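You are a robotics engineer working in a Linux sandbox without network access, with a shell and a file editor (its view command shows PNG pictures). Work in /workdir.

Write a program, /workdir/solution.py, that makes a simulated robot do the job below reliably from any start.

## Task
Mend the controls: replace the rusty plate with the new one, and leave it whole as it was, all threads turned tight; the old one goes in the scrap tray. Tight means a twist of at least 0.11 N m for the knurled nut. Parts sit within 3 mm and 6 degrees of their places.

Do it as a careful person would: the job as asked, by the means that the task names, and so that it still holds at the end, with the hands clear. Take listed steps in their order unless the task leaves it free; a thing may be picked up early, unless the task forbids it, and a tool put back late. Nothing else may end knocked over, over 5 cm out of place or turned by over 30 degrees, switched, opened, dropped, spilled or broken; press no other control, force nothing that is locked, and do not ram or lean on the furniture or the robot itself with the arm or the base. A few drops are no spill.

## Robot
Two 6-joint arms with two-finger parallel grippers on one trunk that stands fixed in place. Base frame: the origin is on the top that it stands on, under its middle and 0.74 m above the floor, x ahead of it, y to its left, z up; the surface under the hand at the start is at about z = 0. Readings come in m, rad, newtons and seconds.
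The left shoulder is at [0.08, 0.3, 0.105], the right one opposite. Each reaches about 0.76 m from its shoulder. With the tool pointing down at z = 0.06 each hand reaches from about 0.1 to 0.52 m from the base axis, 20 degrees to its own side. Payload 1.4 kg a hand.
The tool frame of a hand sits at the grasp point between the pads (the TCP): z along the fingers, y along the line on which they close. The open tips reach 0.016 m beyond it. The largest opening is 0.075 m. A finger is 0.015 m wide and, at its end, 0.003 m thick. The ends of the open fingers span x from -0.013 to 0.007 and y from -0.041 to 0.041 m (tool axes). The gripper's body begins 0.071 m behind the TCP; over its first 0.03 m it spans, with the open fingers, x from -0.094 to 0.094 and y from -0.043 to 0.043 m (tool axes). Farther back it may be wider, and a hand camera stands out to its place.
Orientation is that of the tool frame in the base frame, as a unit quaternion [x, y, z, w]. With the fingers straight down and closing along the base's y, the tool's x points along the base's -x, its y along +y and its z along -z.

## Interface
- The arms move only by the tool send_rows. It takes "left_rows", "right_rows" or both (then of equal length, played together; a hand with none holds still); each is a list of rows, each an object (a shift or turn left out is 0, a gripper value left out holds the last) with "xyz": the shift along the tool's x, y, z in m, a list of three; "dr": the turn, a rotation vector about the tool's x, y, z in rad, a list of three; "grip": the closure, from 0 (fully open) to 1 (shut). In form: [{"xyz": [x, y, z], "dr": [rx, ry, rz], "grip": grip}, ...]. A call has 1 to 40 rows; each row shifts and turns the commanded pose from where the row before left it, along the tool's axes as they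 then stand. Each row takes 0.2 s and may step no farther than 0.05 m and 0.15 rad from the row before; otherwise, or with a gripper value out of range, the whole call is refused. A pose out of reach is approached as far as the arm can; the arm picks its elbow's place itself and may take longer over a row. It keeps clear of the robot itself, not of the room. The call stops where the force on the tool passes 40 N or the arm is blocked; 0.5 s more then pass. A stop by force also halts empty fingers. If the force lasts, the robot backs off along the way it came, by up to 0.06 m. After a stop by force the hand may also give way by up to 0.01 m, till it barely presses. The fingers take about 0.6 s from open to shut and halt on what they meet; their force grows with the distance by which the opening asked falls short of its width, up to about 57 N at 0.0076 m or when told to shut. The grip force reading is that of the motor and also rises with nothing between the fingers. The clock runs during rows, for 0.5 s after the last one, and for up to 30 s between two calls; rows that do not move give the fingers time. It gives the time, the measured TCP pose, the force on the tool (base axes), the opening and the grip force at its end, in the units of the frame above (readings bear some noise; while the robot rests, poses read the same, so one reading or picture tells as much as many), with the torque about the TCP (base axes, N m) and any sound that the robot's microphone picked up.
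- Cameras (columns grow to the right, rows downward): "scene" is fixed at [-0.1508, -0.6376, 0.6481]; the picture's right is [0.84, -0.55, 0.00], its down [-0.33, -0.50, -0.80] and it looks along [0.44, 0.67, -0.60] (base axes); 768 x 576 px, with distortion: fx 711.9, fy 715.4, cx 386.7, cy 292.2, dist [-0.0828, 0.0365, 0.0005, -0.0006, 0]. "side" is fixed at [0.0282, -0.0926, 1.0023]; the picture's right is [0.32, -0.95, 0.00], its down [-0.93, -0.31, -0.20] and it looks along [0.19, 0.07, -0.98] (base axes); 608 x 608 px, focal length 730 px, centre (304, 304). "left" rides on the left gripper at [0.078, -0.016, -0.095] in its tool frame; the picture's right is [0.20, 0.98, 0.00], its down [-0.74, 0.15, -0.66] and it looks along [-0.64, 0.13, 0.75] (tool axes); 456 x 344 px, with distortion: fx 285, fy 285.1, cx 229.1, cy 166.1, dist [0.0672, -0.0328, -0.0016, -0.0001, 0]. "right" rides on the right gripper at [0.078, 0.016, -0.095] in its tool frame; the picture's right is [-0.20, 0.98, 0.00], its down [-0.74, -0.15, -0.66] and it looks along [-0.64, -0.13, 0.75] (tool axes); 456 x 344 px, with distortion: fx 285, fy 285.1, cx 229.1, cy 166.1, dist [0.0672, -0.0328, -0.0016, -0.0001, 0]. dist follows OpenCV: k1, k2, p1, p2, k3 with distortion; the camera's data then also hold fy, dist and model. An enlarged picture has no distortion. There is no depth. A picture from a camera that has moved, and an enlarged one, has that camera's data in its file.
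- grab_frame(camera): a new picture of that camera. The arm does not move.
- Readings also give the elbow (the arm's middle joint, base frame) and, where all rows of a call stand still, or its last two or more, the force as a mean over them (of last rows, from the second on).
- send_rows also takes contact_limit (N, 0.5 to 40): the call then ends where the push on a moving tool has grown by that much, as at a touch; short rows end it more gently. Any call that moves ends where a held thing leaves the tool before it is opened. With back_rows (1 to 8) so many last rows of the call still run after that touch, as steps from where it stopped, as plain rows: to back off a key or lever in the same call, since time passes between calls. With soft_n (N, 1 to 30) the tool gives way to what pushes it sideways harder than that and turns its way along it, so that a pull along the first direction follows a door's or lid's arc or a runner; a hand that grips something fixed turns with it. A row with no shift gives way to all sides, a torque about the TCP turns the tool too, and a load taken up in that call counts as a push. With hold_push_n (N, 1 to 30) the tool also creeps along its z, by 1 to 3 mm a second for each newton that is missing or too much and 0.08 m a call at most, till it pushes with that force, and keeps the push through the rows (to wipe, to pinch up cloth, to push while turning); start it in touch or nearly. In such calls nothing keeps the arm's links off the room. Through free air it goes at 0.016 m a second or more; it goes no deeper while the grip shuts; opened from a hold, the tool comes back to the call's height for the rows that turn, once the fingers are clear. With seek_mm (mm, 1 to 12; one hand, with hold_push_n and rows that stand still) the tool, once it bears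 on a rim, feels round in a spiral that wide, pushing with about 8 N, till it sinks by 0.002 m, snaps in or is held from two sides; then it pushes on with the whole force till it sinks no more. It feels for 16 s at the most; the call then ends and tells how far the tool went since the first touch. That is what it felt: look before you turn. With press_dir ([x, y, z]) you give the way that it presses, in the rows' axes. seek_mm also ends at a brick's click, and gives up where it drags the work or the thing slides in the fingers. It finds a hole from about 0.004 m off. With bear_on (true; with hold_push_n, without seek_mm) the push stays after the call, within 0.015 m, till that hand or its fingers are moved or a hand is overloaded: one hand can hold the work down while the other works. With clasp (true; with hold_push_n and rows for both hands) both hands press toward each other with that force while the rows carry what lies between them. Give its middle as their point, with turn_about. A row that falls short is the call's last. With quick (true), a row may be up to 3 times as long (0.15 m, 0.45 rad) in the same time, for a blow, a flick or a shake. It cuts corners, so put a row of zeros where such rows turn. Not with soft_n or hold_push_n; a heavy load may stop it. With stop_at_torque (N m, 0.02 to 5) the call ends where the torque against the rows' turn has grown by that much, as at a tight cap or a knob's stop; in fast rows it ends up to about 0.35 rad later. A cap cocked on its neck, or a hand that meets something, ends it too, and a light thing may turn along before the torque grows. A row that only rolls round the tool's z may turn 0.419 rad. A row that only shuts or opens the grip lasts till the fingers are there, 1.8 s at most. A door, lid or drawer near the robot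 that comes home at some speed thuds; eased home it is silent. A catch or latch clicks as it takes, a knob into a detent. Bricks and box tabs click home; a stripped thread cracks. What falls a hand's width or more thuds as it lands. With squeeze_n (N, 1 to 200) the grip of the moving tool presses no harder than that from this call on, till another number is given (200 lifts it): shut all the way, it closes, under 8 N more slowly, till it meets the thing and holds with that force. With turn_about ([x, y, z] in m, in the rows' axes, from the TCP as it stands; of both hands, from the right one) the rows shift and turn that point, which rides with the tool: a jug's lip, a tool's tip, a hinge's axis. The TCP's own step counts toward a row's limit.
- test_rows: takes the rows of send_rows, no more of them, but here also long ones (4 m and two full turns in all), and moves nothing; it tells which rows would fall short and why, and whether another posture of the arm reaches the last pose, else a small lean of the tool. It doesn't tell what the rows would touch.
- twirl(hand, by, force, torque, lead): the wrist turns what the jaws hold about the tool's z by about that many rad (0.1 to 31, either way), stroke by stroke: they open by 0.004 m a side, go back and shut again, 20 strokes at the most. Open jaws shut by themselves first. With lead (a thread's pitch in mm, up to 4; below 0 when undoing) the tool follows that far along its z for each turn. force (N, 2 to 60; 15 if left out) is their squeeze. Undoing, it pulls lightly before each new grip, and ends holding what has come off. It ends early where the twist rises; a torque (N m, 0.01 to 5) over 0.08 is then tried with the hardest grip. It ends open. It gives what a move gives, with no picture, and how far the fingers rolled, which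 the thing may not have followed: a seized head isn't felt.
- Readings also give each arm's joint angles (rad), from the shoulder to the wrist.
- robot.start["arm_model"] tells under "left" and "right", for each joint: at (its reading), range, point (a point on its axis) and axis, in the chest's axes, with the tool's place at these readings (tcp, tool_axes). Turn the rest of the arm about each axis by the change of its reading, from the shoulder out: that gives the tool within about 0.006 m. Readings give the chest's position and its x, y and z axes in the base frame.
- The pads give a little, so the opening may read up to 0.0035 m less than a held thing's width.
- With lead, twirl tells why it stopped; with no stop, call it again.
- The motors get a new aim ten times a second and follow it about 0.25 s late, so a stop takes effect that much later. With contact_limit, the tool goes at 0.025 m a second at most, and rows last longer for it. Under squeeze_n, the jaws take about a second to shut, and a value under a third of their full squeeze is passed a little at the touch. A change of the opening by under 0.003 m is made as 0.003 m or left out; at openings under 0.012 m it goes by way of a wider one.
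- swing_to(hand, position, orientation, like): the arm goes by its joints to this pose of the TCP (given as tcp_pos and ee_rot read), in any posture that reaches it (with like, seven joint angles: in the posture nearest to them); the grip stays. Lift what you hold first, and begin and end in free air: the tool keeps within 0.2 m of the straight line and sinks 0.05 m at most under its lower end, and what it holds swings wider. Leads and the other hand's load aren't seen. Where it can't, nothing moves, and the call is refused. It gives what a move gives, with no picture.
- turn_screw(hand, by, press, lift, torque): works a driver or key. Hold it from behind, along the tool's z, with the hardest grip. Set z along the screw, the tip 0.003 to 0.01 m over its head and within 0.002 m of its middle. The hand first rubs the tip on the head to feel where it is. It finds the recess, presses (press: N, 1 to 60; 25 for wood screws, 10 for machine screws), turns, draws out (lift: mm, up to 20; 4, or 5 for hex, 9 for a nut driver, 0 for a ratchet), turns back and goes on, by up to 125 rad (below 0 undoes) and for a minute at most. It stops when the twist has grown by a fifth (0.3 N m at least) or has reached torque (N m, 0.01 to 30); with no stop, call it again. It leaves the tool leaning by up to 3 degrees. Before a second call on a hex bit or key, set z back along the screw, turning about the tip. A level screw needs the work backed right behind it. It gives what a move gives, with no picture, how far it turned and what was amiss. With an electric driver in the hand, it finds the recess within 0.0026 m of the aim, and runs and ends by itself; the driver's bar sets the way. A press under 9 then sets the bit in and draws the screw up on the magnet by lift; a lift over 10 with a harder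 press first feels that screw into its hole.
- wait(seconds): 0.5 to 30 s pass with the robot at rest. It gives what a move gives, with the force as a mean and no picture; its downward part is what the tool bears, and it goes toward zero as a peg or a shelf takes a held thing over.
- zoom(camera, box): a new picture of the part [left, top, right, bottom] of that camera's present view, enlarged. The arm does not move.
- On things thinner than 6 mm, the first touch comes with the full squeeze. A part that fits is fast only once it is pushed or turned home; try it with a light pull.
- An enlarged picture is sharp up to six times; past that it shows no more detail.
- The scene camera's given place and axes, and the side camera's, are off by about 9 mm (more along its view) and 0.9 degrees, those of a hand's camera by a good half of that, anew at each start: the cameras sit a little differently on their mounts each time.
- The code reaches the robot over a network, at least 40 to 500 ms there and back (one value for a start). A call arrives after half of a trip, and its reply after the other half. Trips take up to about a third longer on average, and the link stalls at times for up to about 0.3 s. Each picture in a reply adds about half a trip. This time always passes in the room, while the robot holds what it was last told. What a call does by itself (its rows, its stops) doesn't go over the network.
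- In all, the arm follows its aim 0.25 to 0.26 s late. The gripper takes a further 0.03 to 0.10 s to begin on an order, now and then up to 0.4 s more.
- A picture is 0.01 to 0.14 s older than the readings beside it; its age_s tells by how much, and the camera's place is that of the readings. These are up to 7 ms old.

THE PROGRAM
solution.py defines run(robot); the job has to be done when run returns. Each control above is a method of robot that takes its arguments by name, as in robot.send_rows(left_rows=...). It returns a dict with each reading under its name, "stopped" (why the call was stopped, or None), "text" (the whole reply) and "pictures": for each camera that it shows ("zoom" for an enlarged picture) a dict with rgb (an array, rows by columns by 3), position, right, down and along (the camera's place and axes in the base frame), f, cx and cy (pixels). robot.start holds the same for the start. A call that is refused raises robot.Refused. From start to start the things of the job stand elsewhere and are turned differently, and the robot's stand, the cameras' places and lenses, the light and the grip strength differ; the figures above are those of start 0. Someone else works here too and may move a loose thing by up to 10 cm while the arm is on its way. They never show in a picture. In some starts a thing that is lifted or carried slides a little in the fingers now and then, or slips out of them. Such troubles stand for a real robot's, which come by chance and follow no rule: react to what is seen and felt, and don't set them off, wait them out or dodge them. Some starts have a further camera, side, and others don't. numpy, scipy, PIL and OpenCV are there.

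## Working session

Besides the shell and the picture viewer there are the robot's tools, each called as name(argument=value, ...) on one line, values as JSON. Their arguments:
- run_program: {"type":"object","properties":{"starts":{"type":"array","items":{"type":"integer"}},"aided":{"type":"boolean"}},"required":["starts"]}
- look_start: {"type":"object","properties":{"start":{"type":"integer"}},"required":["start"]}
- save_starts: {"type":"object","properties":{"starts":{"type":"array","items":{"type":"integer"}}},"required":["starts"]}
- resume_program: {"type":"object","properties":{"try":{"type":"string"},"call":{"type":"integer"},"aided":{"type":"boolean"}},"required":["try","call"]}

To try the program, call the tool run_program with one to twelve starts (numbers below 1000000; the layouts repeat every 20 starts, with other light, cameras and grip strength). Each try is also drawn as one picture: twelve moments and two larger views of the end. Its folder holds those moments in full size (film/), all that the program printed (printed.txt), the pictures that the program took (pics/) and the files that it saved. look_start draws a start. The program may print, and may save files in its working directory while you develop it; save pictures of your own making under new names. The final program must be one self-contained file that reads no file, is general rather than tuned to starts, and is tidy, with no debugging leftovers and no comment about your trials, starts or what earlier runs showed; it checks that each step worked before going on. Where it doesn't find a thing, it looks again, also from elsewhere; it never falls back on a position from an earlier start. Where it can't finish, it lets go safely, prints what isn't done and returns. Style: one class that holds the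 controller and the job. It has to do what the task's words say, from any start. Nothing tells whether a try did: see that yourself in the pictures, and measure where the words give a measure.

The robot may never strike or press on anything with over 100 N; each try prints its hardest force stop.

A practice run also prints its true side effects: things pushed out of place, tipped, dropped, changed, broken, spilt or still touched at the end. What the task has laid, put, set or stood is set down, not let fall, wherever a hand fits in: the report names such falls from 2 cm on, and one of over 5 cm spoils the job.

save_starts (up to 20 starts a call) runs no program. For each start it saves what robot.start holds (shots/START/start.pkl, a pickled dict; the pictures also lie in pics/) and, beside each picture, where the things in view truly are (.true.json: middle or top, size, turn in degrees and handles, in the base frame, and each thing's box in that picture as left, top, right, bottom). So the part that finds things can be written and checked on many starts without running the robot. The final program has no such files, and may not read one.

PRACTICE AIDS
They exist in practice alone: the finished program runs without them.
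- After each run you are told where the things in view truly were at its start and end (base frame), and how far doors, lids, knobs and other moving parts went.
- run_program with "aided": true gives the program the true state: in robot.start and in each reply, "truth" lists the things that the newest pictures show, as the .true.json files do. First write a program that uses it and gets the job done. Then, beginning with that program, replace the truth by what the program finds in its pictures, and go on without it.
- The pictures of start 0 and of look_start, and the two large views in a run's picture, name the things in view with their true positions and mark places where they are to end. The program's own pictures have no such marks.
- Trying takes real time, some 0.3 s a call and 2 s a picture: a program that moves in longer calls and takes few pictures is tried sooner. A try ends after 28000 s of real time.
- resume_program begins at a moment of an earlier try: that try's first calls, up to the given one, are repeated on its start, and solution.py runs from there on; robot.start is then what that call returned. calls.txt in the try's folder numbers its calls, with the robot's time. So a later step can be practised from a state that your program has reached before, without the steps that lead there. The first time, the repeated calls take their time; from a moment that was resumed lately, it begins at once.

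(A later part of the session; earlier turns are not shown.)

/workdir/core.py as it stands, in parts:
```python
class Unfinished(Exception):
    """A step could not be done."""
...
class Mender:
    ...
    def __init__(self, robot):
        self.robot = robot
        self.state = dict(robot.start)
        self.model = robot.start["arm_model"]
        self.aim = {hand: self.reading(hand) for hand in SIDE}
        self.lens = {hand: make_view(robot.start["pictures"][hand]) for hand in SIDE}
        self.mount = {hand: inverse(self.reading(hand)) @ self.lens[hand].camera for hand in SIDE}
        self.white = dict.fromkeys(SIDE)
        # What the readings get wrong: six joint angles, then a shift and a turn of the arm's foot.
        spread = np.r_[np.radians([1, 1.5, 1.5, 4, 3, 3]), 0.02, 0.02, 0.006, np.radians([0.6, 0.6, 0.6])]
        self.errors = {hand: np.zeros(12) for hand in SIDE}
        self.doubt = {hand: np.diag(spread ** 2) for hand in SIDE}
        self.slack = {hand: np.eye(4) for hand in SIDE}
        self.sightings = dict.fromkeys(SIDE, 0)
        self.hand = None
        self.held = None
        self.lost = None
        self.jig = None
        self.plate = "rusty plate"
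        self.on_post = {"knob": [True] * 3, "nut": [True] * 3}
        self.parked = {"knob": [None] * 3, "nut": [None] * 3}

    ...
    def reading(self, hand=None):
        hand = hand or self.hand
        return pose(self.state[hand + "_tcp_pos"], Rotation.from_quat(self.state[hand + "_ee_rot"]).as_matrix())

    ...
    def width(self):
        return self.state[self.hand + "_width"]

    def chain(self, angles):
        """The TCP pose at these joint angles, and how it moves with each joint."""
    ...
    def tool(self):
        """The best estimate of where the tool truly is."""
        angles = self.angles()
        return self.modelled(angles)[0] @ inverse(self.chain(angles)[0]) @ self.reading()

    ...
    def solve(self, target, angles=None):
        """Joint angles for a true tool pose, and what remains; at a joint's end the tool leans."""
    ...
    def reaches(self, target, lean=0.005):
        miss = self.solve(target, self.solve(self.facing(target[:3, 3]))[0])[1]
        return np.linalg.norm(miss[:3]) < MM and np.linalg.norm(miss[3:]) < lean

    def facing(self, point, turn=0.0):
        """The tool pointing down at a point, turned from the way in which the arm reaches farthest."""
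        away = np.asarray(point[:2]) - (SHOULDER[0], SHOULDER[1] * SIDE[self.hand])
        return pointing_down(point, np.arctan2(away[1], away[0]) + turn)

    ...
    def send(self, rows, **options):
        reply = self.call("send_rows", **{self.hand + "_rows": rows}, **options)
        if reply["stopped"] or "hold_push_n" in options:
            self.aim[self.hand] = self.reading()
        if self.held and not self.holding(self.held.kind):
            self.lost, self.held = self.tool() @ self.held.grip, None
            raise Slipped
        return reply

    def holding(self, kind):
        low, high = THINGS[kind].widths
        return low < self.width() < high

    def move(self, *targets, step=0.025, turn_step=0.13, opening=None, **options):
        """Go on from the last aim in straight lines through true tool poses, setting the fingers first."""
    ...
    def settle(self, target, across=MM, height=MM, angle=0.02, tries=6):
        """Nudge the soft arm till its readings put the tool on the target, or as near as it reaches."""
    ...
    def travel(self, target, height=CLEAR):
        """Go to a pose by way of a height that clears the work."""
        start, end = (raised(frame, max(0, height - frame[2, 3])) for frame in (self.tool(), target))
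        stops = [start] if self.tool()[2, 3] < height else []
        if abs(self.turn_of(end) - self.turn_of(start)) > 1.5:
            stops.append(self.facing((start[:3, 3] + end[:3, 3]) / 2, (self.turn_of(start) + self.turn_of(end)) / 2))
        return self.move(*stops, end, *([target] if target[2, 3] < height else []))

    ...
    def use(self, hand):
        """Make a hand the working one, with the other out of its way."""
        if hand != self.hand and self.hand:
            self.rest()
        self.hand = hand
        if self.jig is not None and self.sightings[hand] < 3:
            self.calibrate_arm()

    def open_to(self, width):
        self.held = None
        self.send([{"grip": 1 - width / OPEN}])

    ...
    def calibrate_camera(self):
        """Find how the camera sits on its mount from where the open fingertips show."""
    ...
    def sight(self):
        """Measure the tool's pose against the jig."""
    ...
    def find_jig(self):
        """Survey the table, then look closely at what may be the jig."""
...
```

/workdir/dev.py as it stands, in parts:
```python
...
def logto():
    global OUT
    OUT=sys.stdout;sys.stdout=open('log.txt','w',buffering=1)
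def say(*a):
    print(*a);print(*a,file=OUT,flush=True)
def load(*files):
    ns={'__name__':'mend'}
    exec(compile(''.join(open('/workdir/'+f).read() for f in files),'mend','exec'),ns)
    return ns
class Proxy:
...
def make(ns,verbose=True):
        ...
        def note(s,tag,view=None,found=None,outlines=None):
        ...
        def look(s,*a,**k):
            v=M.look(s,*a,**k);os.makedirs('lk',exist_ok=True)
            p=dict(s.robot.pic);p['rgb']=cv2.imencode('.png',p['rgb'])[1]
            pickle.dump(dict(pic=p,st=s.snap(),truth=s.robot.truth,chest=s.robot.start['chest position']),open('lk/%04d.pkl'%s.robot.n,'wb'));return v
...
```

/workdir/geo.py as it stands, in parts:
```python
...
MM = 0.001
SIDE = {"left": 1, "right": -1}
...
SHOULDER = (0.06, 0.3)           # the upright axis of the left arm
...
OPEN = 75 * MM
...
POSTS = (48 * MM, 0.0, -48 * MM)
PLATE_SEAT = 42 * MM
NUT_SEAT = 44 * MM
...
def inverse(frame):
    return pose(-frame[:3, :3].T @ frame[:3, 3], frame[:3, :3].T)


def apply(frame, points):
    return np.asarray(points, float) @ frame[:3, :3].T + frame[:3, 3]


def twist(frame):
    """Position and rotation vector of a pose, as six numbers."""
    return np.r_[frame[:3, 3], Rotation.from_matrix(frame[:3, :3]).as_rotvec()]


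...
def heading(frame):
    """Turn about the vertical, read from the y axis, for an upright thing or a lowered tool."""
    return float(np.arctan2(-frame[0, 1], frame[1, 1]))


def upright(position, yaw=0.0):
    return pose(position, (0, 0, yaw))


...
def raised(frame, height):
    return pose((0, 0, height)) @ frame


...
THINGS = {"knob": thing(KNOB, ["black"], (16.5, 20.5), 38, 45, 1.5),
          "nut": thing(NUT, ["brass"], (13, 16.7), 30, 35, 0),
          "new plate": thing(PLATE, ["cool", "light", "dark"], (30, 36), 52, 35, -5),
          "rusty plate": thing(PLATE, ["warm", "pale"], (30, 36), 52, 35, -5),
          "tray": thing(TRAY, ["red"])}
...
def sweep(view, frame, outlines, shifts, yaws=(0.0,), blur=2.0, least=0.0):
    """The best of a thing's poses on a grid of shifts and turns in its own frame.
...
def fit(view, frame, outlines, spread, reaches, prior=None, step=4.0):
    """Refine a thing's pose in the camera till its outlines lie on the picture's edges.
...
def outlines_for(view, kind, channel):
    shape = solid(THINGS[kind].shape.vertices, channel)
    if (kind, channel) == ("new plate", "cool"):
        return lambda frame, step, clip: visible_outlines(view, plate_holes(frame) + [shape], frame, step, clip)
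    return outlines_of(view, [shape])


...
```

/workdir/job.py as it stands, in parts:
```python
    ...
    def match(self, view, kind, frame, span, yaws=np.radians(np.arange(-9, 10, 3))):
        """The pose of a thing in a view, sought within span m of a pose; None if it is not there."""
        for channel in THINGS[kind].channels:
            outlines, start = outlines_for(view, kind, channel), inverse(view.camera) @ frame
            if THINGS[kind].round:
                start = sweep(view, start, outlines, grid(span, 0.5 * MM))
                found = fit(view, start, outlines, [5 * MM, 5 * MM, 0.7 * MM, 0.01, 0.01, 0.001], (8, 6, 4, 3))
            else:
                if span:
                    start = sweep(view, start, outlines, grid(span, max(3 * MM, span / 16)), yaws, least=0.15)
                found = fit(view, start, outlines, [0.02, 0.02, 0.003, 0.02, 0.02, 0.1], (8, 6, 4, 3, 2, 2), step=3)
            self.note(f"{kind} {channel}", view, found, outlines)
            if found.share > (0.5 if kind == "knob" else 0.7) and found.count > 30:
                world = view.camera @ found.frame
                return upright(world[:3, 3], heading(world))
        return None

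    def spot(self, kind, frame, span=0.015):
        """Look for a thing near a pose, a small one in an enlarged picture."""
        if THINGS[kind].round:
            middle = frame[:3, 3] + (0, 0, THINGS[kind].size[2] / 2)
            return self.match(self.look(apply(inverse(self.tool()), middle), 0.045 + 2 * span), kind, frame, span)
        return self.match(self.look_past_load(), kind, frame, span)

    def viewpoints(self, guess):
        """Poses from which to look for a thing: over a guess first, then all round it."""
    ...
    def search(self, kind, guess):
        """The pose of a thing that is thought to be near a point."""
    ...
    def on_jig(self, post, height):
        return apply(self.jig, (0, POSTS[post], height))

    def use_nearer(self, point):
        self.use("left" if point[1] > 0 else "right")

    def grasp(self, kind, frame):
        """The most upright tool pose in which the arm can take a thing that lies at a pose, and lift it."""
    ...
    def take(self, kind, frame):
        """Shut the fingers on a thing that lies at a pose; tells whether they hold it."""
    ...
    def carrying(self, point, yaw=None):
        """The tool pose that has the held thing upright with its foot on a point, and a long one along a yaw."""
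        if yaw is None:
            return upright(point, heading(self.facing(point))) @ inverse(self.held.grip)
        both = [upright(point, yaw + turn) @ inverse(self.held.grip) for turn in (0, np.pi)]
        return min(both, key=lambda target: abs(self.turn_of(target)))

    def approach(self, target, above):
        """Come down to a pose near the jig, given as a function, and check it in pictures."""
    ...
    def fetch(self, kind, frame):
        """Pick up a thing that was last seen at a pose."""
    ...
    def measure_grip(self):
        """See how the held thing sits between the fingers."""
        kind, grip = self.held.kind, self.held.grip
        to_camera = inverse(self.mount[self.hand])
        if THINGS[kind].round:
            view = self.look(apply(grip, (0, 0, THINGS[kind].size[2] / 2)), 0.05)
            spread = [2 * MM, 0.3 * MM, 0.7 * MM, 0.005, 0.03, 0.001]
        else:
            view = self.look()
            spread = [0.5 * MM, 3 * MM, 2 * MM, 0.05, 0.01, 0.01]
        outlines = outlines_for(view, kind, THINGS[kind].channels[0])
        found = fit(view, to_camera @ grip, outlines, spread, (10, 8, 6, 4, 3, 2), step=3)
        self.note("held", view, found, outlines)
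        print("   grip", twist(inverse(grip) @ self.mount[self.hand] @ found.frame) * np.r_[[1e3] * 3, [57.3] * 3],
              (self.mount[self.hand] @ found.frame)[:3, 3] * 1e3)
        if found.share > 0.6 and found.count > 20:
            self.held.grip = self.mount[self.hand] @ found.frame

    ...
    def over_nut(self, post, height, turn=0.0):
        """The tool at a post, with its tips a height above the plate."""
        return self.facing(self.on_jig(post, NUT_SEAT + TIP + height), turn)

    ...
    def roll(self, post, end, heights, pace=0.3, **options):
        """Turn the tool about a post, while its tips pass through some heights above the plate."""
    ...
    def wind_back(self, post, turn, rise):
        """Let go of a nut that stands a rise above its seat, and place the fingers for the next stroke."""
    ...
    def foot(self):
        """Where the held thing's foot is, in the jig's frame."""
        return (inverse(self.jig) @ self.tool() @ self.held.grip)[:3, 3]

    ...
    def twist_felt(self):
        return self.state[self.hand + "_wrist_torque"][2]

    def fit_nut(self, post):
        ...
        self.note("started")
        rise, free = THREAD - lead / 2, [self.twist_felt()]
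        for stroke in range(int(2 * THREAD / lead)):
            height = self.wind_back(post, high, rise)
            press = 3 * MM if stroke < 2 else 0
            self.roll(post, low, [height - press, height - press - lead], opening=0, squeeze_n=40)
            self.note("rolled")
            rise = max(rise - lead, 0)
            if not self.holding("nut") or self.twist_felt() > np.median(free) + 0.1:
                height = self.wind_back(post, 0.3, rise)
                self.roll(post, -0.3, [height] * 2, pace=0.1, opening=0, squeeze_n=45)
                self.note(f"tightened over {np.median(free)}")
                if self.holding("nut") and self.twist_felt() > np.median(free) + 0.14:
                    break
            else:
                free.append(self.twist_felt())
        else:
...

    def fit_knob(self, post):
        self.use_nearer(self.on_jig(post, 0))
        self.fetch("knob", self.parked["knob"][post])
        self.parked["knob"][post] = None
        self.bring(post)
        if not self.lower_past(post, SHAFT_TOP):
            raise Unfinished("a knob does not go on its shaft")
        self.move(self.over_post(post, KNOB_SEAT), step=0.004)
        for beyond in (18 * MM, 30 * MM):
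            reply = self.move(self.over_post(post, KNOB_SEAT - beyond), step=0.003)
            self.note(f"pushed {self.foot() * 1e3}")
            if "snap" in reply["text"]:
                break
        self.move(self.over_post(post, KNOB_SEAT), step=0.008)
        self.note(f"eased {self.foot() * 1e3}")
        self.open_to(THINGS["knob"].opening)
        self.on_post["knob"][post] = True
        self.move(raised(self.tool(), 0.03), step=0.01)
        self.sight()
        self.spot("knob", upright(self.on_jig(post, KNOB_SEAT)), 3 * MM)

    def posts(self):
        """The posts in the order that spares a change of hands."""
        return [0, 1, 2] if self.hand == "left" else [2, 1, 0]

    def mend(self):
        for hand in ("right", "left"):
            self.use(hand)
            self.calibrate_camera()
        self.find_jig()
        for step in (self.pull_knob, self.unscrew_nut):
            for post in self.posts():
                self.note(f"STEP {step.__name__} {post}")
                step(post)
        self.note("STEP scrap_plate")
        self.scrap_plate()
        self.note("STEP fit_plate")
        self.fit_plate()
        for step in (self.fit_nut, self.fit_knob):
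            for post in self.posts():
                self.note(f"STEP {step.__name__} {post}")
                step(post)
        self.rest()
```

```bash
cd /workdir && python3 - <<'E'
c=open('core.py').read()
c=c.replace('''        miss = self.solve(target, self.solve(self.facing(target[:3, 3]))[0])[1]
        return np.linalg.norm(miss[:3]) < MM and np.linalg.norm(miss[3:]) < lean
''','''        """Whether the arm gets to a pose, with the fingers and the camera clear of its own foot."""
        angles, miss = self.solve(target, self.solve(self.facing(target[:3, 3]))[0])
        tip, camera = apply(self.chain(angles)[0], [(0, 0, 0), (0.094, 0, -0.09)]) - (*self.shoulder(), 0)
        cramped = np.hypot(*tip[:2]) < 0.125 or (np.hypot(*camera[:2]) < 0.075 and camera[2] < 0.18)
        return np.linalg.norm(miss[:3]) < MM and np.linalg.norm(miss[3:]) < lean and not cramped

    def shoulder(self):
        return np.array([SHOULDER[0], SHOULDER[1] * SIDE[self.hand]])
''')
c=c.replace("away = np.asarray(point[:2]) - (SHOULDER[0], SHOULDER[1] * SIDE[self.hand])","away = np.asarray(point[:2]) - self.shoulder()")
open('core.py','w').write(c)

j=open('job.py').read()
j=j.replace('''            spread = [2 * MM, 0.3 * MM, 0.7 * MM, 0.005, 0.03, 0.001]
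        else:
            view = self.look()
            spread = [0.5 * MM, 3 * MM, 2 * MM, 0.05, 0.01, 0.01]
        outlines = outlines_for(view, kind, THINGS[kind].channels[0])
        found = fit(view, to_camera @ grip, outlines, spread, (10, 8, 6, 4, 3, 2), step=3)
''','''            spread = [2 * MM, 0.3 * MM, 0.7 * MM, 0.005, 0.03, 0.001]
            shifts = np.outer(np.arange(-7, 7.1, 0.25) * MM, (1, 0, 0))
        else:
            view = self.look()
            spread = [0.5 * MM, 3 * MM, 2 * MM, 0.05, 0.01, 0.01]
            shifts = np.outer(np.arange(-10, 10.1, 1) * MM, (0, 1, 0))
        outlines = outlines_for(view, kind, THINGS[kind].channels[0])
        found = fit(view, sweep(view, to_camera @ grip, outlines, shifts), outlines, spread, (10, 8, 6, 4, 3, 2), step=3)
''')
j=j.replace('found.share > (0.5 if kind == "knob" else 0.7)','found.share > (0.4 if kind == "knob" else 0.7)')
j=j.replace('''        self.aim[self.hand] = self.reading()
        self.move(raised(self.tool(), MM))
''','''        if floor:
            self.settle(raised(self.tool(), 2.5 * MM), 5 * MM, 1.5 * MM, 0.05, 3)
''')
a=j.index('            if not self.holding("nut") or self.twist_felt()');b=j.index('    def fit_knob')
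j=j[:a]+'''            if self.holding("nut") and self.twist_felt() < np.median(free) + 0.08:
                free.append(self.twist_felt())
            elif self.tighten(post, np.median(free), 3):
                self.friction[post] = np.median(free)
                break
        else:
            raise Unfinished("a nut does not get tight")
        self.open_to(26 * MM)
        self.on_post["nut"][post] = True
        self.move(raised(self.tool(), 0.03), step=0.01)
        self.sight()
        self.spot("nut", upright(self.on_jig(post, NUT_SEAT)), 3 * MM)

    def tighten(self, post, friction, strokes):
        """Short strokes with the hardest grip; tells whether the nut held out against each."""
        for _ in range(strokes):
            height, felt = self.wind_back(post, 0.5, 1.5 * MM), []
            for turn in (0.17, -0.16, -0.5):
                self.roll(post, turn, [height] * 2, pace=0.12, opening=None if felt else 0, squeeze_n=200)
                felt.append(self.twist_felt() - friction)
            self.note(f"tightened {np.round(felt, 2)}")
            if not self.holding("nut") or np.mean(felt) < 0.06:
                return False
        return np.mean(felt) > 0.14

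    def retighten(self, post):
        self.use_nearer(self.on_jig(post, 0))
        self.open_to(26 * MM)
        self.approach(lambda: self.over_nut(post, 3 * MM), 25 * MM)
        if not any(self.tighten(post, self.friction[post], 2) for _ in range(4)):
            raise Unfinished("a nut does not get tight")
        self.open_to(26 * MM)
        self.move(raised(self.tool(), 0.03), step=0.01)

'''+j[b:]
j=j.replace("for step in (self.fit_nut, self.fit_knob):","for step in (self.fit_nut, self.retighten, self.fit_knob):")
open('job.py','w').write(j)
c=open('core.py').read()
c=c.replace('''        self.lost = None
''','''        self.lost = None
        self.friction = [0.0] * 3
''')
open('core.py','w').write(c)
E
cat > drops.py <<'E'
"""practice only: let parts fall at random moments of their way, and photograph where they land"""
import dev,numpy as np,traceback,sys
ns=dev.load('geo.py','core.py','job.py');globals().update({k:v for k,v in ns.items() if not k.startswith('__')})
def run(robot):
    dev.logto()
    m=dev.make(ns)(robot)
    rng=np.random.default_rng(int(abs(robot.start['left_tcp_pos'][2]*1e4)+abs(robot.start['right_tcp_pos'][0]*1e5)))
    J=[t for t in robot.start['truth'] if t['name']=='control jig'][0]['centre']
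    def drop(points,yaw=None):
        P=np.array(points);run=np.r_[0,np.cumsum(np.linalg.norm(np.diff(P,axis=0),axis=1))];s=rng.uniform(0,run[-1])
        at=lambda s:np.array([np.interp(s,run,P[:,k]) for k in range(3)])
        kind=m.held.kind
        T=[m.carrying(p,yaw) for p,r in zip(P,run) if r<s]+[m.carrying(at(s),yaw)]
        nxt=m.carrying(at(min(s+0.02,run[-1])),yaw)
        m.move(*T)
        tw=twist(inverse(m.tool())@nxt);m.held=None
        m.send([{'xyz':(tw[:3]*rng.uniform(0,1)).tolist(),'grip':1-(m.width()+0.012)/OPEN}]);m.aim[m.hand]=m.reading()
        m.open_to(OPEN)
        before={(t['name'],tuple(t['centre'])) for t in m.robot.truth if 'centre' in t}
        m.robot.wait(seconds=1.5)
        seen={}
        for k,target in enumerate(m.viewpoints(at(s))):
            if k>=4: break
            m.travel(target);m.look()
            for t in m.robot.truth:
                if kind.split()[0] in t['name'] and 'centre' in t and (t['name'],tuple(t['centre'])) not in known: seen[tuple(t['centre'])]=t
        for c,t in seen.items():
            known.add((t['name'],c))
            dev.say('DROP %s call %d from'%(kind,m.robot.n),np.round(apply(inverse(m.jig),at(s))*1e3),'to',np.round((np.array(c)-(J[0],J[1],0))*1e3),'yaw',t['yaw'],'tilt',t['tilt'])
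        if not seen: dev.say('DROP %s call %d from'%(kind,m.robot.n),np.round(apply(inverse(m.jig),at(s))*1e3),'UNSEEN')
    known={(n,(J[0],round(J[1]+y,3),z)) for y in POSTS for n,z in (('dome knob',0.062),('knurled nut',0.047))}
    def park(post):
        side=1 if m.held.kind=='knob' else -1
        y=POSTS[post]
        drop([apply(m.jig,p) for p in ((0,y,0.069),(side*0.078,y,0.069),(side*0.078,y,0.02))])
    type(m).park=lambda s,post:park(post)
    try:
        for hand in ("right", "left"):
            m.use(hand);m.calibrate_camera()
        m.find_jig()
        for step in (m.pull_knob,m.unscrew_nut):
            for post in m.posts():
                try: step(post)
                except (Unfinished,Slipped): traceback.print_exc(file=sys.stdout);dev.say('failed',step.__name__,post);m.open_to(OPEN)
        m.use('right');m.open_to(0.052)
        m.approach(lambda: m.grasp("rusty plate", raised(m.jig, PLATE_SEAT)), 30 * MM)
        if m.take("rusty plate", raised(m.jig, PLATE_SEAT)):
            m.move(raised(m.tool(), 0.03), step=0.004);m.plate=None
            drop([apply(m.jig,p) for p in ((0,0,0.071),(rng.uniform(-.04,.04),-0.25,0.071))],heading(m.jig))
        m.use("left");m.open_to(OPEN)
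        m.fetch("new plate", m.search("new plate", apply(m.jig, (0.03, 0.245, 0))))
        p=(m.tool()@m.held.grip)[:3,3]
        drop([p,(p[0],p[1],0.073),m.on_jig(1,0.073)],heading(m.jig))
    except Exception: traceback.print_exc(file=sys.stdout);dev.say('crashed')
E
cat > solution.py <<'E'
import sys; sys.path.insert(0,'/workdir')
from drops import run
E
python3 -c "import solution"
```

```text
(no output)
```

```bash
cd /workdir && ls && cat solution.py && wc -l geo.py core.py job.py dev.py drops.py && cat geo.py
```

```text
__pycache__
core.py
core0.py
core1.py
core_v1.py
dev.py
drops.py
fit1.pkl
fit2.pkl
geo.py
geo0.py
geo_v1.py
he.pkl
job.py
job1.py
job_v1.py
lib0.py
mont.py
pics
runs
shapefit.py
shots
solution.py
start0
summ.py
t1.py
t10.py
t11.py
t12.py
t13.py
t14.py
t15.py
t2.py
t3.py
t4.py
t5.py
t6.py
t7.py
t8.py
t9.py
v
vis0.py
import sys; sys.path.insert(0,'/workdir')
from drops import run
  402 geo.py
  353 core.py
  458 job.py
   80 dev.py
   54 drops.py
 1347 total
"""Replace the rusty control plate: knobs and nuts off, plates swapped, nuts and knobs on again."""
from types import SimpleNamespace

import cv2
import numpy as np
from scipy.spatial.transform import Rotation

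MM = 0.001
SIDE = {"left": 1, "right": -1}
JOINTS = [0, 1, 3, 4, 5, 6]      # the readings that belong to joints which move
SHOULDER = (0.06, 0.3)           # the upright axis of the left arm
ROLL = 1.95                      # how far the tool turns either way from facing away from the shoulder
OPEN = 75 * MM
TIP = 16 * MM                    # from the TCP to the ends of the fingers

# The jig's frame lies on the table under the middle post, with y along the row of posts.
POSTS = (48 * MM, 0.0, -48 * MM)
PLATE_SEAT = 42 * MM
NUT_SEAT = 44 * MM
KNOB_SEAT = 52 * MM
BUSH_TOP = 51 * MM
SHAFT_TOP = 63 * MM
TRAY_FLOOR = 4 * MM
PITCH = 0.75 * MM
THREAD = 4.7 * MM                # how far a nut rises from its seat till it is free
CLEAR = 95 * MM                  # a TCP height at which fingers and their load pass over the jig


# ---------------------------------------------------------------- poses

def pose(position=(0, 0, 0), rotation=(0, 0, 0)):
    """A 4x4 pose from a position and a rotation vector or matrix."""
    result = np.eye(4)
    rotation = np.asarray(rotation, float)
    result[:3, :3] = rotation if rotation.ndim == 2 else cv2.Rodrigues(rotation)[0]
    result[:3, 3] = position
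    return result


def inverse(frame):
    return pose(-frame[:3, :3].T @ frame[:3, 3], frame[:3, :3].T)


def apply(frame, points):
    return np.asarray(points, float) @ frame[:3, :3].T + frame[:3, 3]


def twist(frame):
    """Position and rotation vector of a pose, as six numbers."""
    return np.r_[frame[:3, 3], Rotation.from_matrix(frame[:3, :3]).as_rotvec()]


def gap(start, end):
    """Shift and turn from one pose to another, in the axes that both are given in."""
    turn = Rotation.from_matrix(end[:3, :3] @ start[:3, :3].T).as_rotvec()
    return np.r_[end[:3, 3] - start[:3, 3], turn]


def lever(arm):
    """Takes a small shift and turn at one point to those at another, which lies arm away."""
    result = np.eye(6)
    result[:3, 3:] = np.cross(np.eye(3), arm).T
    return result


def heading(frame):
    """Turn about the vertical, read from the y axis, for an upright thing or a lowered tool."""
    return float(np.arctan2(-frame[0, 1], frame[1, 1]))


def upright(position, yaw=0.0):
    return pose(position, (0, 0, yaw))


def pointing_down(position, yaw):
    return upright(position, yaw) @ pose(rotation=(0, np.pi, 0))


def raised(frame, height):
    return pose((0, 0, height)) @ frame


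def wrap(angle, period=2 * np.pi):
    return (angle + period / 2) % period - period / 2


# ---------------------------------------------------------------- shapes
# A solid is the convex hull of its vertices, grown by a radius. Its channel names the picture
# channel that is higher inside its outline than outside; without one it only hides other solids.

def solid(vertices, channel=None, radius=0.0):
    return SimpleNamespace(vertices=np.asarray(vertices, float), channel=channel, radius=radius)


def block(size_x, size_y, foot, top, channel=None, radius=0.0):
    x, y = size_x / 2 - radius, size_y / 2 - radius
    corners = [(i * x, j * y, z) for i in (-1, 1) for j in (-1, 1) for z in (foot + radius, top - radius)]
    return solid(corners, channel, radius)


def turned(profile, channel=None, centres=((0, 0),)):
    """A round solid from (radius, height) pairs in mm; with more centres, the hull of all."""
    angle = np.linspace(0, 2 * np.pi, 32, endpoint=False)
    rings = [np.c_[x + r * np.cos(angle), y + r * np.sin(angle), np.full(32, z)]
             for x, y in centres for r, z in profile]
    return solid(np.concatenate(rings) * MM, channel)


def placed(shape, frame, tracked=True):
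    return solid(apply(frame, shape.vertices), shape.channel if tracked else None, shape.radius)


def fingertips(width):
    tip = np.array([(6.6, 2.95, 14.9), (6.6, 2, 16), (-4.1, 2.95, 16), (6.2, -0.1, 15.4), (-4.1, -0.1, 15.4),
                    (6.5, -0.1, -2), (-20.1, -0.1, -2), (6.5, 6.05, -2)]) * MM
    return [solid((tip + (0, width / 2, 0)) * (1, side, 1), "dark") for side in (-1, 1)]


def gripper(width):
    root = np.array([(x, y, z) for z, near, far, thick in ((-1, 7, -20, 6.5), (-68, 16, -60, 24))
                     for x in (near, far) for y in (0, thick)]) * MM
    roots = [solid((root + (0, width / 2, 0)) * (1, side, 1)) for side in (-1, 1)]
    return fingertips(width) + roots + [block(44 * MM, 90 * MM, -100 * MM, -71 * MM)]


JIG_BASE = block(90.2 * MM, 200 * MM, 1.6 * MM, 13 * MM, "dark", 1.4 * MM)
JIG_BLOCK = block(63.6 * MM, 159.5 * MM, 13 * MM, 26.2 * MM, "warm", 0.5 * MM)
JIG_WIRING = placed(block(16 * MM, 116 * MM, 28 * MM, 40 * MM), pose((21 * MM, 0, 0)))
POT = turned([(12, 26), (12, 42)])
BUSH = turned([(4.7, 44), (4.7, 51)], "brass")
SHAFT = turned([(3, 51), (3, 62), (2, 63)])
PLATE = turned([(16.7, 0), (16.7, 2)], "cool", [(0, -63), (0, 63)])
NUT = turned([(7.9, 0), (7.9, 6)], "brass")
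KNOB = turned([(9.2, 0), (9.2, 14.5), (8.5, 16.3), (6.5, 17.8), (3.5, 18.7), (0.5, 19)], "black")
TRAY = turned([(6, 0), (11, 28)], "red", [(x, y) for x in (-39, 39) for y in (-94, 94)])


def plate_holes(frame):
    """What shows through a plate's holes, given its pose in the camera: the near rims above, the far ones below."""
    eye = inverse(frame)[:2, 3]
    ring = turned([(5.3, 0)]).vertices[:, :2]
    return [solid(np.c_[ring + (0, y), 2 * MM * (ring @ (eye - (0, y)) > 0)], "warm") for y in POSTS]


def thing(shape, channels, widths=None, opening=None, squeeze=None, tips=None):
    """A kind of loose thing: the channels in which it may stand out, the openings (in mm) at which it is held,
    how far the fingers open for it, how hard they squeeze, and how high above its foot their tips take it."""
    result = SimpleNamespace(shape=shape, channels=channels, size=np.ptp(shape.vertices, axis=0), squeeze=squeeze)
    result.round = result.size[1] < 1.5 * result.size[0]
    if widths:
        result.widths, result.opening, result.tips = np.array(widths) * MM, opening * MM, tips * MM
    return result


THINGS = {"knob": thing(KNOB, ["black"], (16.5, 20.5), 38, 45, 1.5),
          "nut": thing(NUT, ["brass"], (13, 16.7), 30, 35, 0),
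          "new plate": thing(PLATE, ["cool", "light", "dark"], (30, 36), 52, 35, -5),
          "rusty plate": thing(PLATE, ["warm", "pale"], (30, 36), 52, 35, -5),
          "tray": thing(TRAY, ["red"])}


# ---------------------------------------------------------------- pictures

def make_view(picture, white=None):
    """An undistorted picture with the colour channels in which outlines are sought."""
    rgb, focal = picture["rgb"], picture["f"]
    centre = np.array([picture["cx"], picture["cy"]]) - 0.5
    if "dist" in picture:
        ideal = np.array([[focal, 0, centre[0]], [0, focal, centre[1]], [0, 0, 1]])
        actual = ideal.copy()
        actual[1, 1] = picture["fy"]
        maps = cv2.initUndistortRectifyMap(actual, np.array(picture["dist"], float), None, ideal,
                                           rgb.shape[1::-1], cv2.CV_32FC1)
        rgb = cv2.remap(rgb, *maps, cv2.INTER_CUBIC, borderMode=cv2.BORDER_REPLICATE)
    colour = rgb.astype(np.float32)
    if white is None:
        level = colour.mean(2)
        grey = (np.ptp(colour, axis=2) < 0.22 * level) & (level > 70) & (level < 190)
        white = np.median(colour[grey], 0) if grey.sum() > 200 else np.full(3, 128, np.float32)
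    red, green, blue = np.moveaxis(colour / white, 2, 0)
    third = (red + green + blue) / 3 + 0.05
    channels = {"light": np.log(third), "warm": (red - blue) / third,
                "brass": (green - blue) / third, "red": (red - green) / third}
    channels["dark"] = -channels["light"]
    channels["cool"] = -channels["warm"]
    channels["pale"] = -channels["red"]
    channels["black"] = channels["dark"] / 2 + channels["cool"]
    axes = np.stack([picture["right"], picture["down"], picture["along"]], 1)
    return SimpleNamespace(rgb=rgb, colour=colour, focal=focal, centre=centre, white=white, channels=channels,
                           size=np.array(rgb.shape[1::-1]), hidden=np.zeros(rgb.shape[:2], np.uint8),
                           camera=pose(picture["position"], Rotation.from_matrix(axes).as_matrix()))


def project(view, points):
    return points[..., :2] / points[..., 2:] * view.focal + view.centre


def inside(view, pixels, margin=4):
    return ((pixels > margin) & (pixels < view.size - 1 - margin)).all(-1)


def sample(image, pixels):
    flat = pixels.reshape(-1, *pixels.shape[-2:]).astype(np.float32)
    values = cv2.remap(image, flat[..., 0], flat[..., 1], cv2.INTER_LINEAR, borderMode=cv2.BORDER_REPLICATE)
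    return values.reshape(pixels.shape[:-1] + image.shape[2:])


def paint(view, mask, shape, frame, margin):
    """Mark the pixels that a solid covers, given its pose in the camera, and a margin in m."""
    points = apply(frame, shape.vertices)
    if points[:, 2].max() < 0.01:
        return
    points[:, 2] = np.maximum(points[:, 2], 0.004)
    pixels = np.clip(project(view, points), -8000, 8000).astype(np.float32)
    hull = cv2.convexHull(pixels).round().astype(np.int32)
    border = (margin + shape.radius) * view.focal / max(points[:, 2].max(), 0.1)
    cv2.fillConvexPoly(mask, hull, 1)
    cv2.polylines(mask, [hull], True, 1, int(2 * border + 1))


def outline(view, shape, frame, step):
    """Points along a solid's outline, in the camera's frame, and their outward normals in the picture."""
    points = apply(frame, shape.vertices)
    if points[:, 2].min() < 0.01:
        return np.zeros((0, 3)), np.zeros((0, 2))
    pixels = project(view, points)
    first = cv2.convexHull(pixels.astype(np.float32), returnPoints=False)[:, 0]
    second = np.roll(first, -1)
    sides = pixels[second] - pixels[first]
    lengths = np.linalg.norm(sides, axis=1)
    run = np.r_[0, np.cumsum(lengths)]
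    stations = np.arange(step / 2, run[-1], step)
    side = np.searchsorted(run, stations) - 1
    share = ((stations - run[side]) / lengths[side])[:, None]
    start, end = points[first[side]], points[second[side]]
    share = share * start[:, 2:] / (share * start[:, 2:] + (1 - share) * end[:, 2:])
    found = start + share * (end - start)
    normals = np.c_[sides[side, 1], -sides[side, 0]] / lengths[side, None]
    outward = np.c_[normals, -(normals * found[:, :2]).sum(1) / found[:, 2]]
    return found + shape.radius * outward / np.linalg.norm(outward, axis=1)[:, None], normals


def visible_outlines(view, solids, frame, step, clip=True):
    """(channel, points, normals) of each tracked solid, where no solid before it in the list hides it."""
    mask = view.hidden.copy() if clip else np.zeros_like(view.hidden)
    result = []
    for shape in solids:
        if shape.channel:
            points, normals = outline(view, shape, frame, step)
            pixels = project(view, points)
            shown = inside(view, pixels)
            keep = shown.copy() if clip else np.ones(len(points), bool)
            columns, rows = pixels[shown].round().astype(int).T
            keep[shown] = mask[rows, columns] == 0
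            if keep.any():
                result.append((shape.channel, points[keep], normals[keep]))
        paint(view, mask, shape, frame, 0.8 * MM)
    return result


def find_edges(view, channel, pixels, normals, reach):
    """How far outward from each pixel the channel falls most steeply, and a weight for that edge."""
    steps = np.arange(-reach - 3.5, reach + 3.51, 0.5)
    lines = pixels[:, None] + steps[None, :, None] * normals[:, None]
    along = np.c_[-normals[:, 1], normals[:, 0]][:, None]
    taps = np.arange(-6, 7, dtype=np.float32)
    kernel = -taps * np.exp(-taps ** 2 / 8)

    def fall_of(image):
        profile = sum(sample(image, lines + k * along) for k in (-1.5, 0, 1.5)) / 3
        return cv2.filter2D(profile, -1, kernel[None] / kernel[:6].sum())[:, 4:-4]

    steps, row = steps[4:-4], np.arange(len(pixels))
    fall = fall_of(view.channels[channel])
    best = np.argmax((fall * np.exp(-0.5 * (steps / reach) ** 2))[:, 1:-1], 1) + 1
    strength = fall[row, best]
    # The channels are ratios, which shift a blurred edge; the plain colours place it truly.
    colours = fall_of(view.colour)
    fall = (colours * colours[row, best][:, None]).sum(2)
    for _ in range(3):
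        climb = (fall[row, best + 1] > fall[row, best]) * 1 - (fall[row, best - 1] > fall[row, best])
        best = np.clip(best + climb, 1, len(steps) - 2)
    before, peak, after = fall[row, best - 1], fall[row, best], fall[row, best + 1]
    offset = np.clip(0.5 * (before - after) / np.minimum(before - 2 * peak + after, -1e-9), -1, 1)
    weight = np.clip((strength - 0.05) / 0.15, 0, 1) * (peak >= np.maximum(before, after))
    return steps[best] + 0.5 * offset, weight


def sweep(view, frame, outlines, shifts, yaws=(0.0,), blur=2.0, least=0.0):
    """The best of a thing's poses on a grid of shifts and turns in its own frame.

    Each outline point in view counts with the contrast across it, less the least that is expected.
    """
    smooth, best, best_score = {}, frame, -np.inf
    clear = (view.hidden == 0).astype(np.float32)
    for yaw in yaws:
        score = np.zeros(len(shifts))
        for channel, points, normals in outlines(frame @ upright((0, 0, 0), yaw), 4 * blur, False):
            if channel not in smooth:
                smooth[channel] = cv2.GaussianBlur(view.channels[channel], (0, 0), blur)
            pixels = project(view, points[None] + (shifts @ frame[:3, :3].T)[:, None])
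            fall = (sample(smooth[channel], pixels - 2 * blur * normals)
                    - sample(smooth[channel], pixels + 2 * blur * normals))
            score += ((np.clip(fall, -0.3, 0.5) - least) * inside(view, pixels) * sample(clear, pixels)).sum(1)
        if score.max() > best_score:
            best, best_score = frame @ upright(shifts[score.argmax()], yaw), score.max()
    return best


def grid(span, step, heights=(0.0,)):
    line = np.arange(-span, span + step / 2, step)
    return np.stack(np.meshgrid(line, line, heights), -1).reshape(-1, 3)


def fit(view, frame, outlines, spread, reaches, prior=None, step=4.0):
    """Refine a thing's pose in the camera till its outlines lie on the picture's edges.

    spread gives how far the pose may stray from the prior: three shifts and three turns in the
    thing's own frame. The result tells the share of outline points that found their edge, their
    number, and the information that they hold about those six values.
    """
    prior = frame if prior is None else prior
    stiffness = np.diag(1 / np.square(spread))
    for reach in reaches:
        groups = outlines(frame, step, True)
        if not groups:
            return SimpleNamespace(frame=frame, share=0.0, count=0, information=np.zeros((6, 6)))
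        edges = [find_edges(view, channel, project(view, points), normals, reach)
                 for channel, points, normals in groups]
        offsets, weights = (np.concatenate(part) for part in zip(*edges))
        points, normals = (np.concatenate(part) for part in list(zip(*groups))[1:])
        rough = max(1.0, 0.25 * MM * view.focal / np.median(points[:, 2]))
        pull = np.c_[normals, -(normals * points[:, :2]).sum(1) / points[:, 2]] * view.focal / points[:, 2:]
        pull = pull @ frame[:3, :3]
        jacobian = np.c_[pull, np.cross(apply(inverse(frame), points), pull)]
        strayed = twist(inverse(prior) @ frame)
        change = np.zeros(6)
        for round_ in range(6):
            scale = max(0.6 * rough, reach / 3 * 0.7 ** round_)
            robust = weights / (1 + ((offsets - jacobian @ change) / scale) ** 2) ** 2 / rough ** 2
            information = jacobian.T @ (robust[:, None] * jacobian)
            change = np.linalg.solve(information + stiffness, jacobian.T @ (robust * offsets) - stiffness @ strayed)
        good = (np.abs(offsets - jacobian @ change) < 1.2 * rough) & (weights > 0.3)
        frame = frame @ pose(change[:3], change[3:])
    return SimpleNamespace(frame=frame, share=good.mean(), count=int(good.sum()), information=information)


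def outlines_of(view, solids):
    return lambda frame, step, clip: visible_outlines(view, solids, frame, step, clip)


def outlines_for(view, kind, channel):
    shape = solid(THINGS[kind].shape.vertices, channel)
    if (kind, channel) == ("new plate", "cool"):
        return lambda frame, step, clip: visible_outlines(view, plate_holes(frame) + [shape], frame, step, clip)
    return outlines_of(view, [shape])


def patches(view, mask, height):
    """Patches of a pixel mask as rectangles on the level plane at a height, the largest first."""
    mask = cv2.morphologyEx((mask & (view.hidden == 0)).astype(np.uint8), cv2.MORPH_OPEN, np.ones((2, 2)))
    mask = cv2.morphologyEx(mask, cv2.MORPH_CLOSE, np.ones((5, 5)))
    border = cv2.dilate(view.hidden, np.ones((7, 7)))
    result = []
    for contour in cv2.findContours(mask, cv2.RETR_EXTERNAL, cv2.CHAIN_APPROX_NONE)[0]:
        pixels = contour[:, 0]
        rays = np.c_[(pixels - view.centre) / view.focal, np.ones(len(pixels))] @ view.camera[:3, :3].T
        if len(pixels) < 12 or rays[:, 2].max() > -0.15:
            continue
        eye = view.camera[:3, 3]
        flat = (eye + rays * ((height - eye[2]) / rays[:, 2:]))[:, :2].astype(np.float32)
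        middle, sides, angle = cv2.minAreaRect(flat)
        yaw = np.radians(angle) + (np.pi / 2 if sides[0] > sides[1] else 0)
        cut = not inside(view, pixels, 2).all() or border[pixels[:, 1], pixels[:, 0]].any()
        result.append(SimpleNamespace(middle=np.array(middle), length=max(sides), width=min(sides), cut=cut,
                                      yaw=wrap(yaw, np.pi), area=cv2.contourArea(flat)))
    return sorted(result, key=lambda patch: -patch.area)


def gaps_in(mask):
    """The pixels that the largest patch of a mask has within its hull, but that are not of it."""
    mask = cv2.morphologyEx(mask.astype(np.uint8), cv2.MORPH_OPEN, np.ones((2, 2)))
    joined = cv2.morphologyEx(mask, cv2.MORPH_CLOSE, np.ones((9, 9)))
    hull = np.zeros_like(mask)
    for contour in sorted(cv2.findContours(joined, cv2.RETR_EXTERNAL, cv2.CHAIN_APPROX_NONE)[0], key=cv2.contourArea)[-1:]:
        cv2.fillConvexPoly(hull, cv2.convexHull(contour), 1)
    return (cv2.erode(hull, np.ones((3, 3))) > 0) & (mask == 0)


def coloured(view, kind):
    """The pixels whose colour, against that of the table, is the colour of a kind of thing."""
    light, warm, brass, red = (cv2.GaussianBlur(view.channels[name], (0, 0), 1.0)
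                               for name in ("light", "warm", "brass", "red"))
    if kind == "jig":
        return (warm > 0.25) & (red > 0.15) & (red < 0.8) & (red > 0.9 * brass) & (light < 0.1)
    if kind == "tray":
        return (red > 0.6) & (brass < 0.2 * red)
    if kind == "new plate":
        return (brass > 0.2) & (red < brass) & (light > -0.2)
    if kind == "nut":
        return (brass > 0.5) & (red < 1.1 * brass)
    return (light < -0.6) & (np.abs(warm) < 0.25)
```

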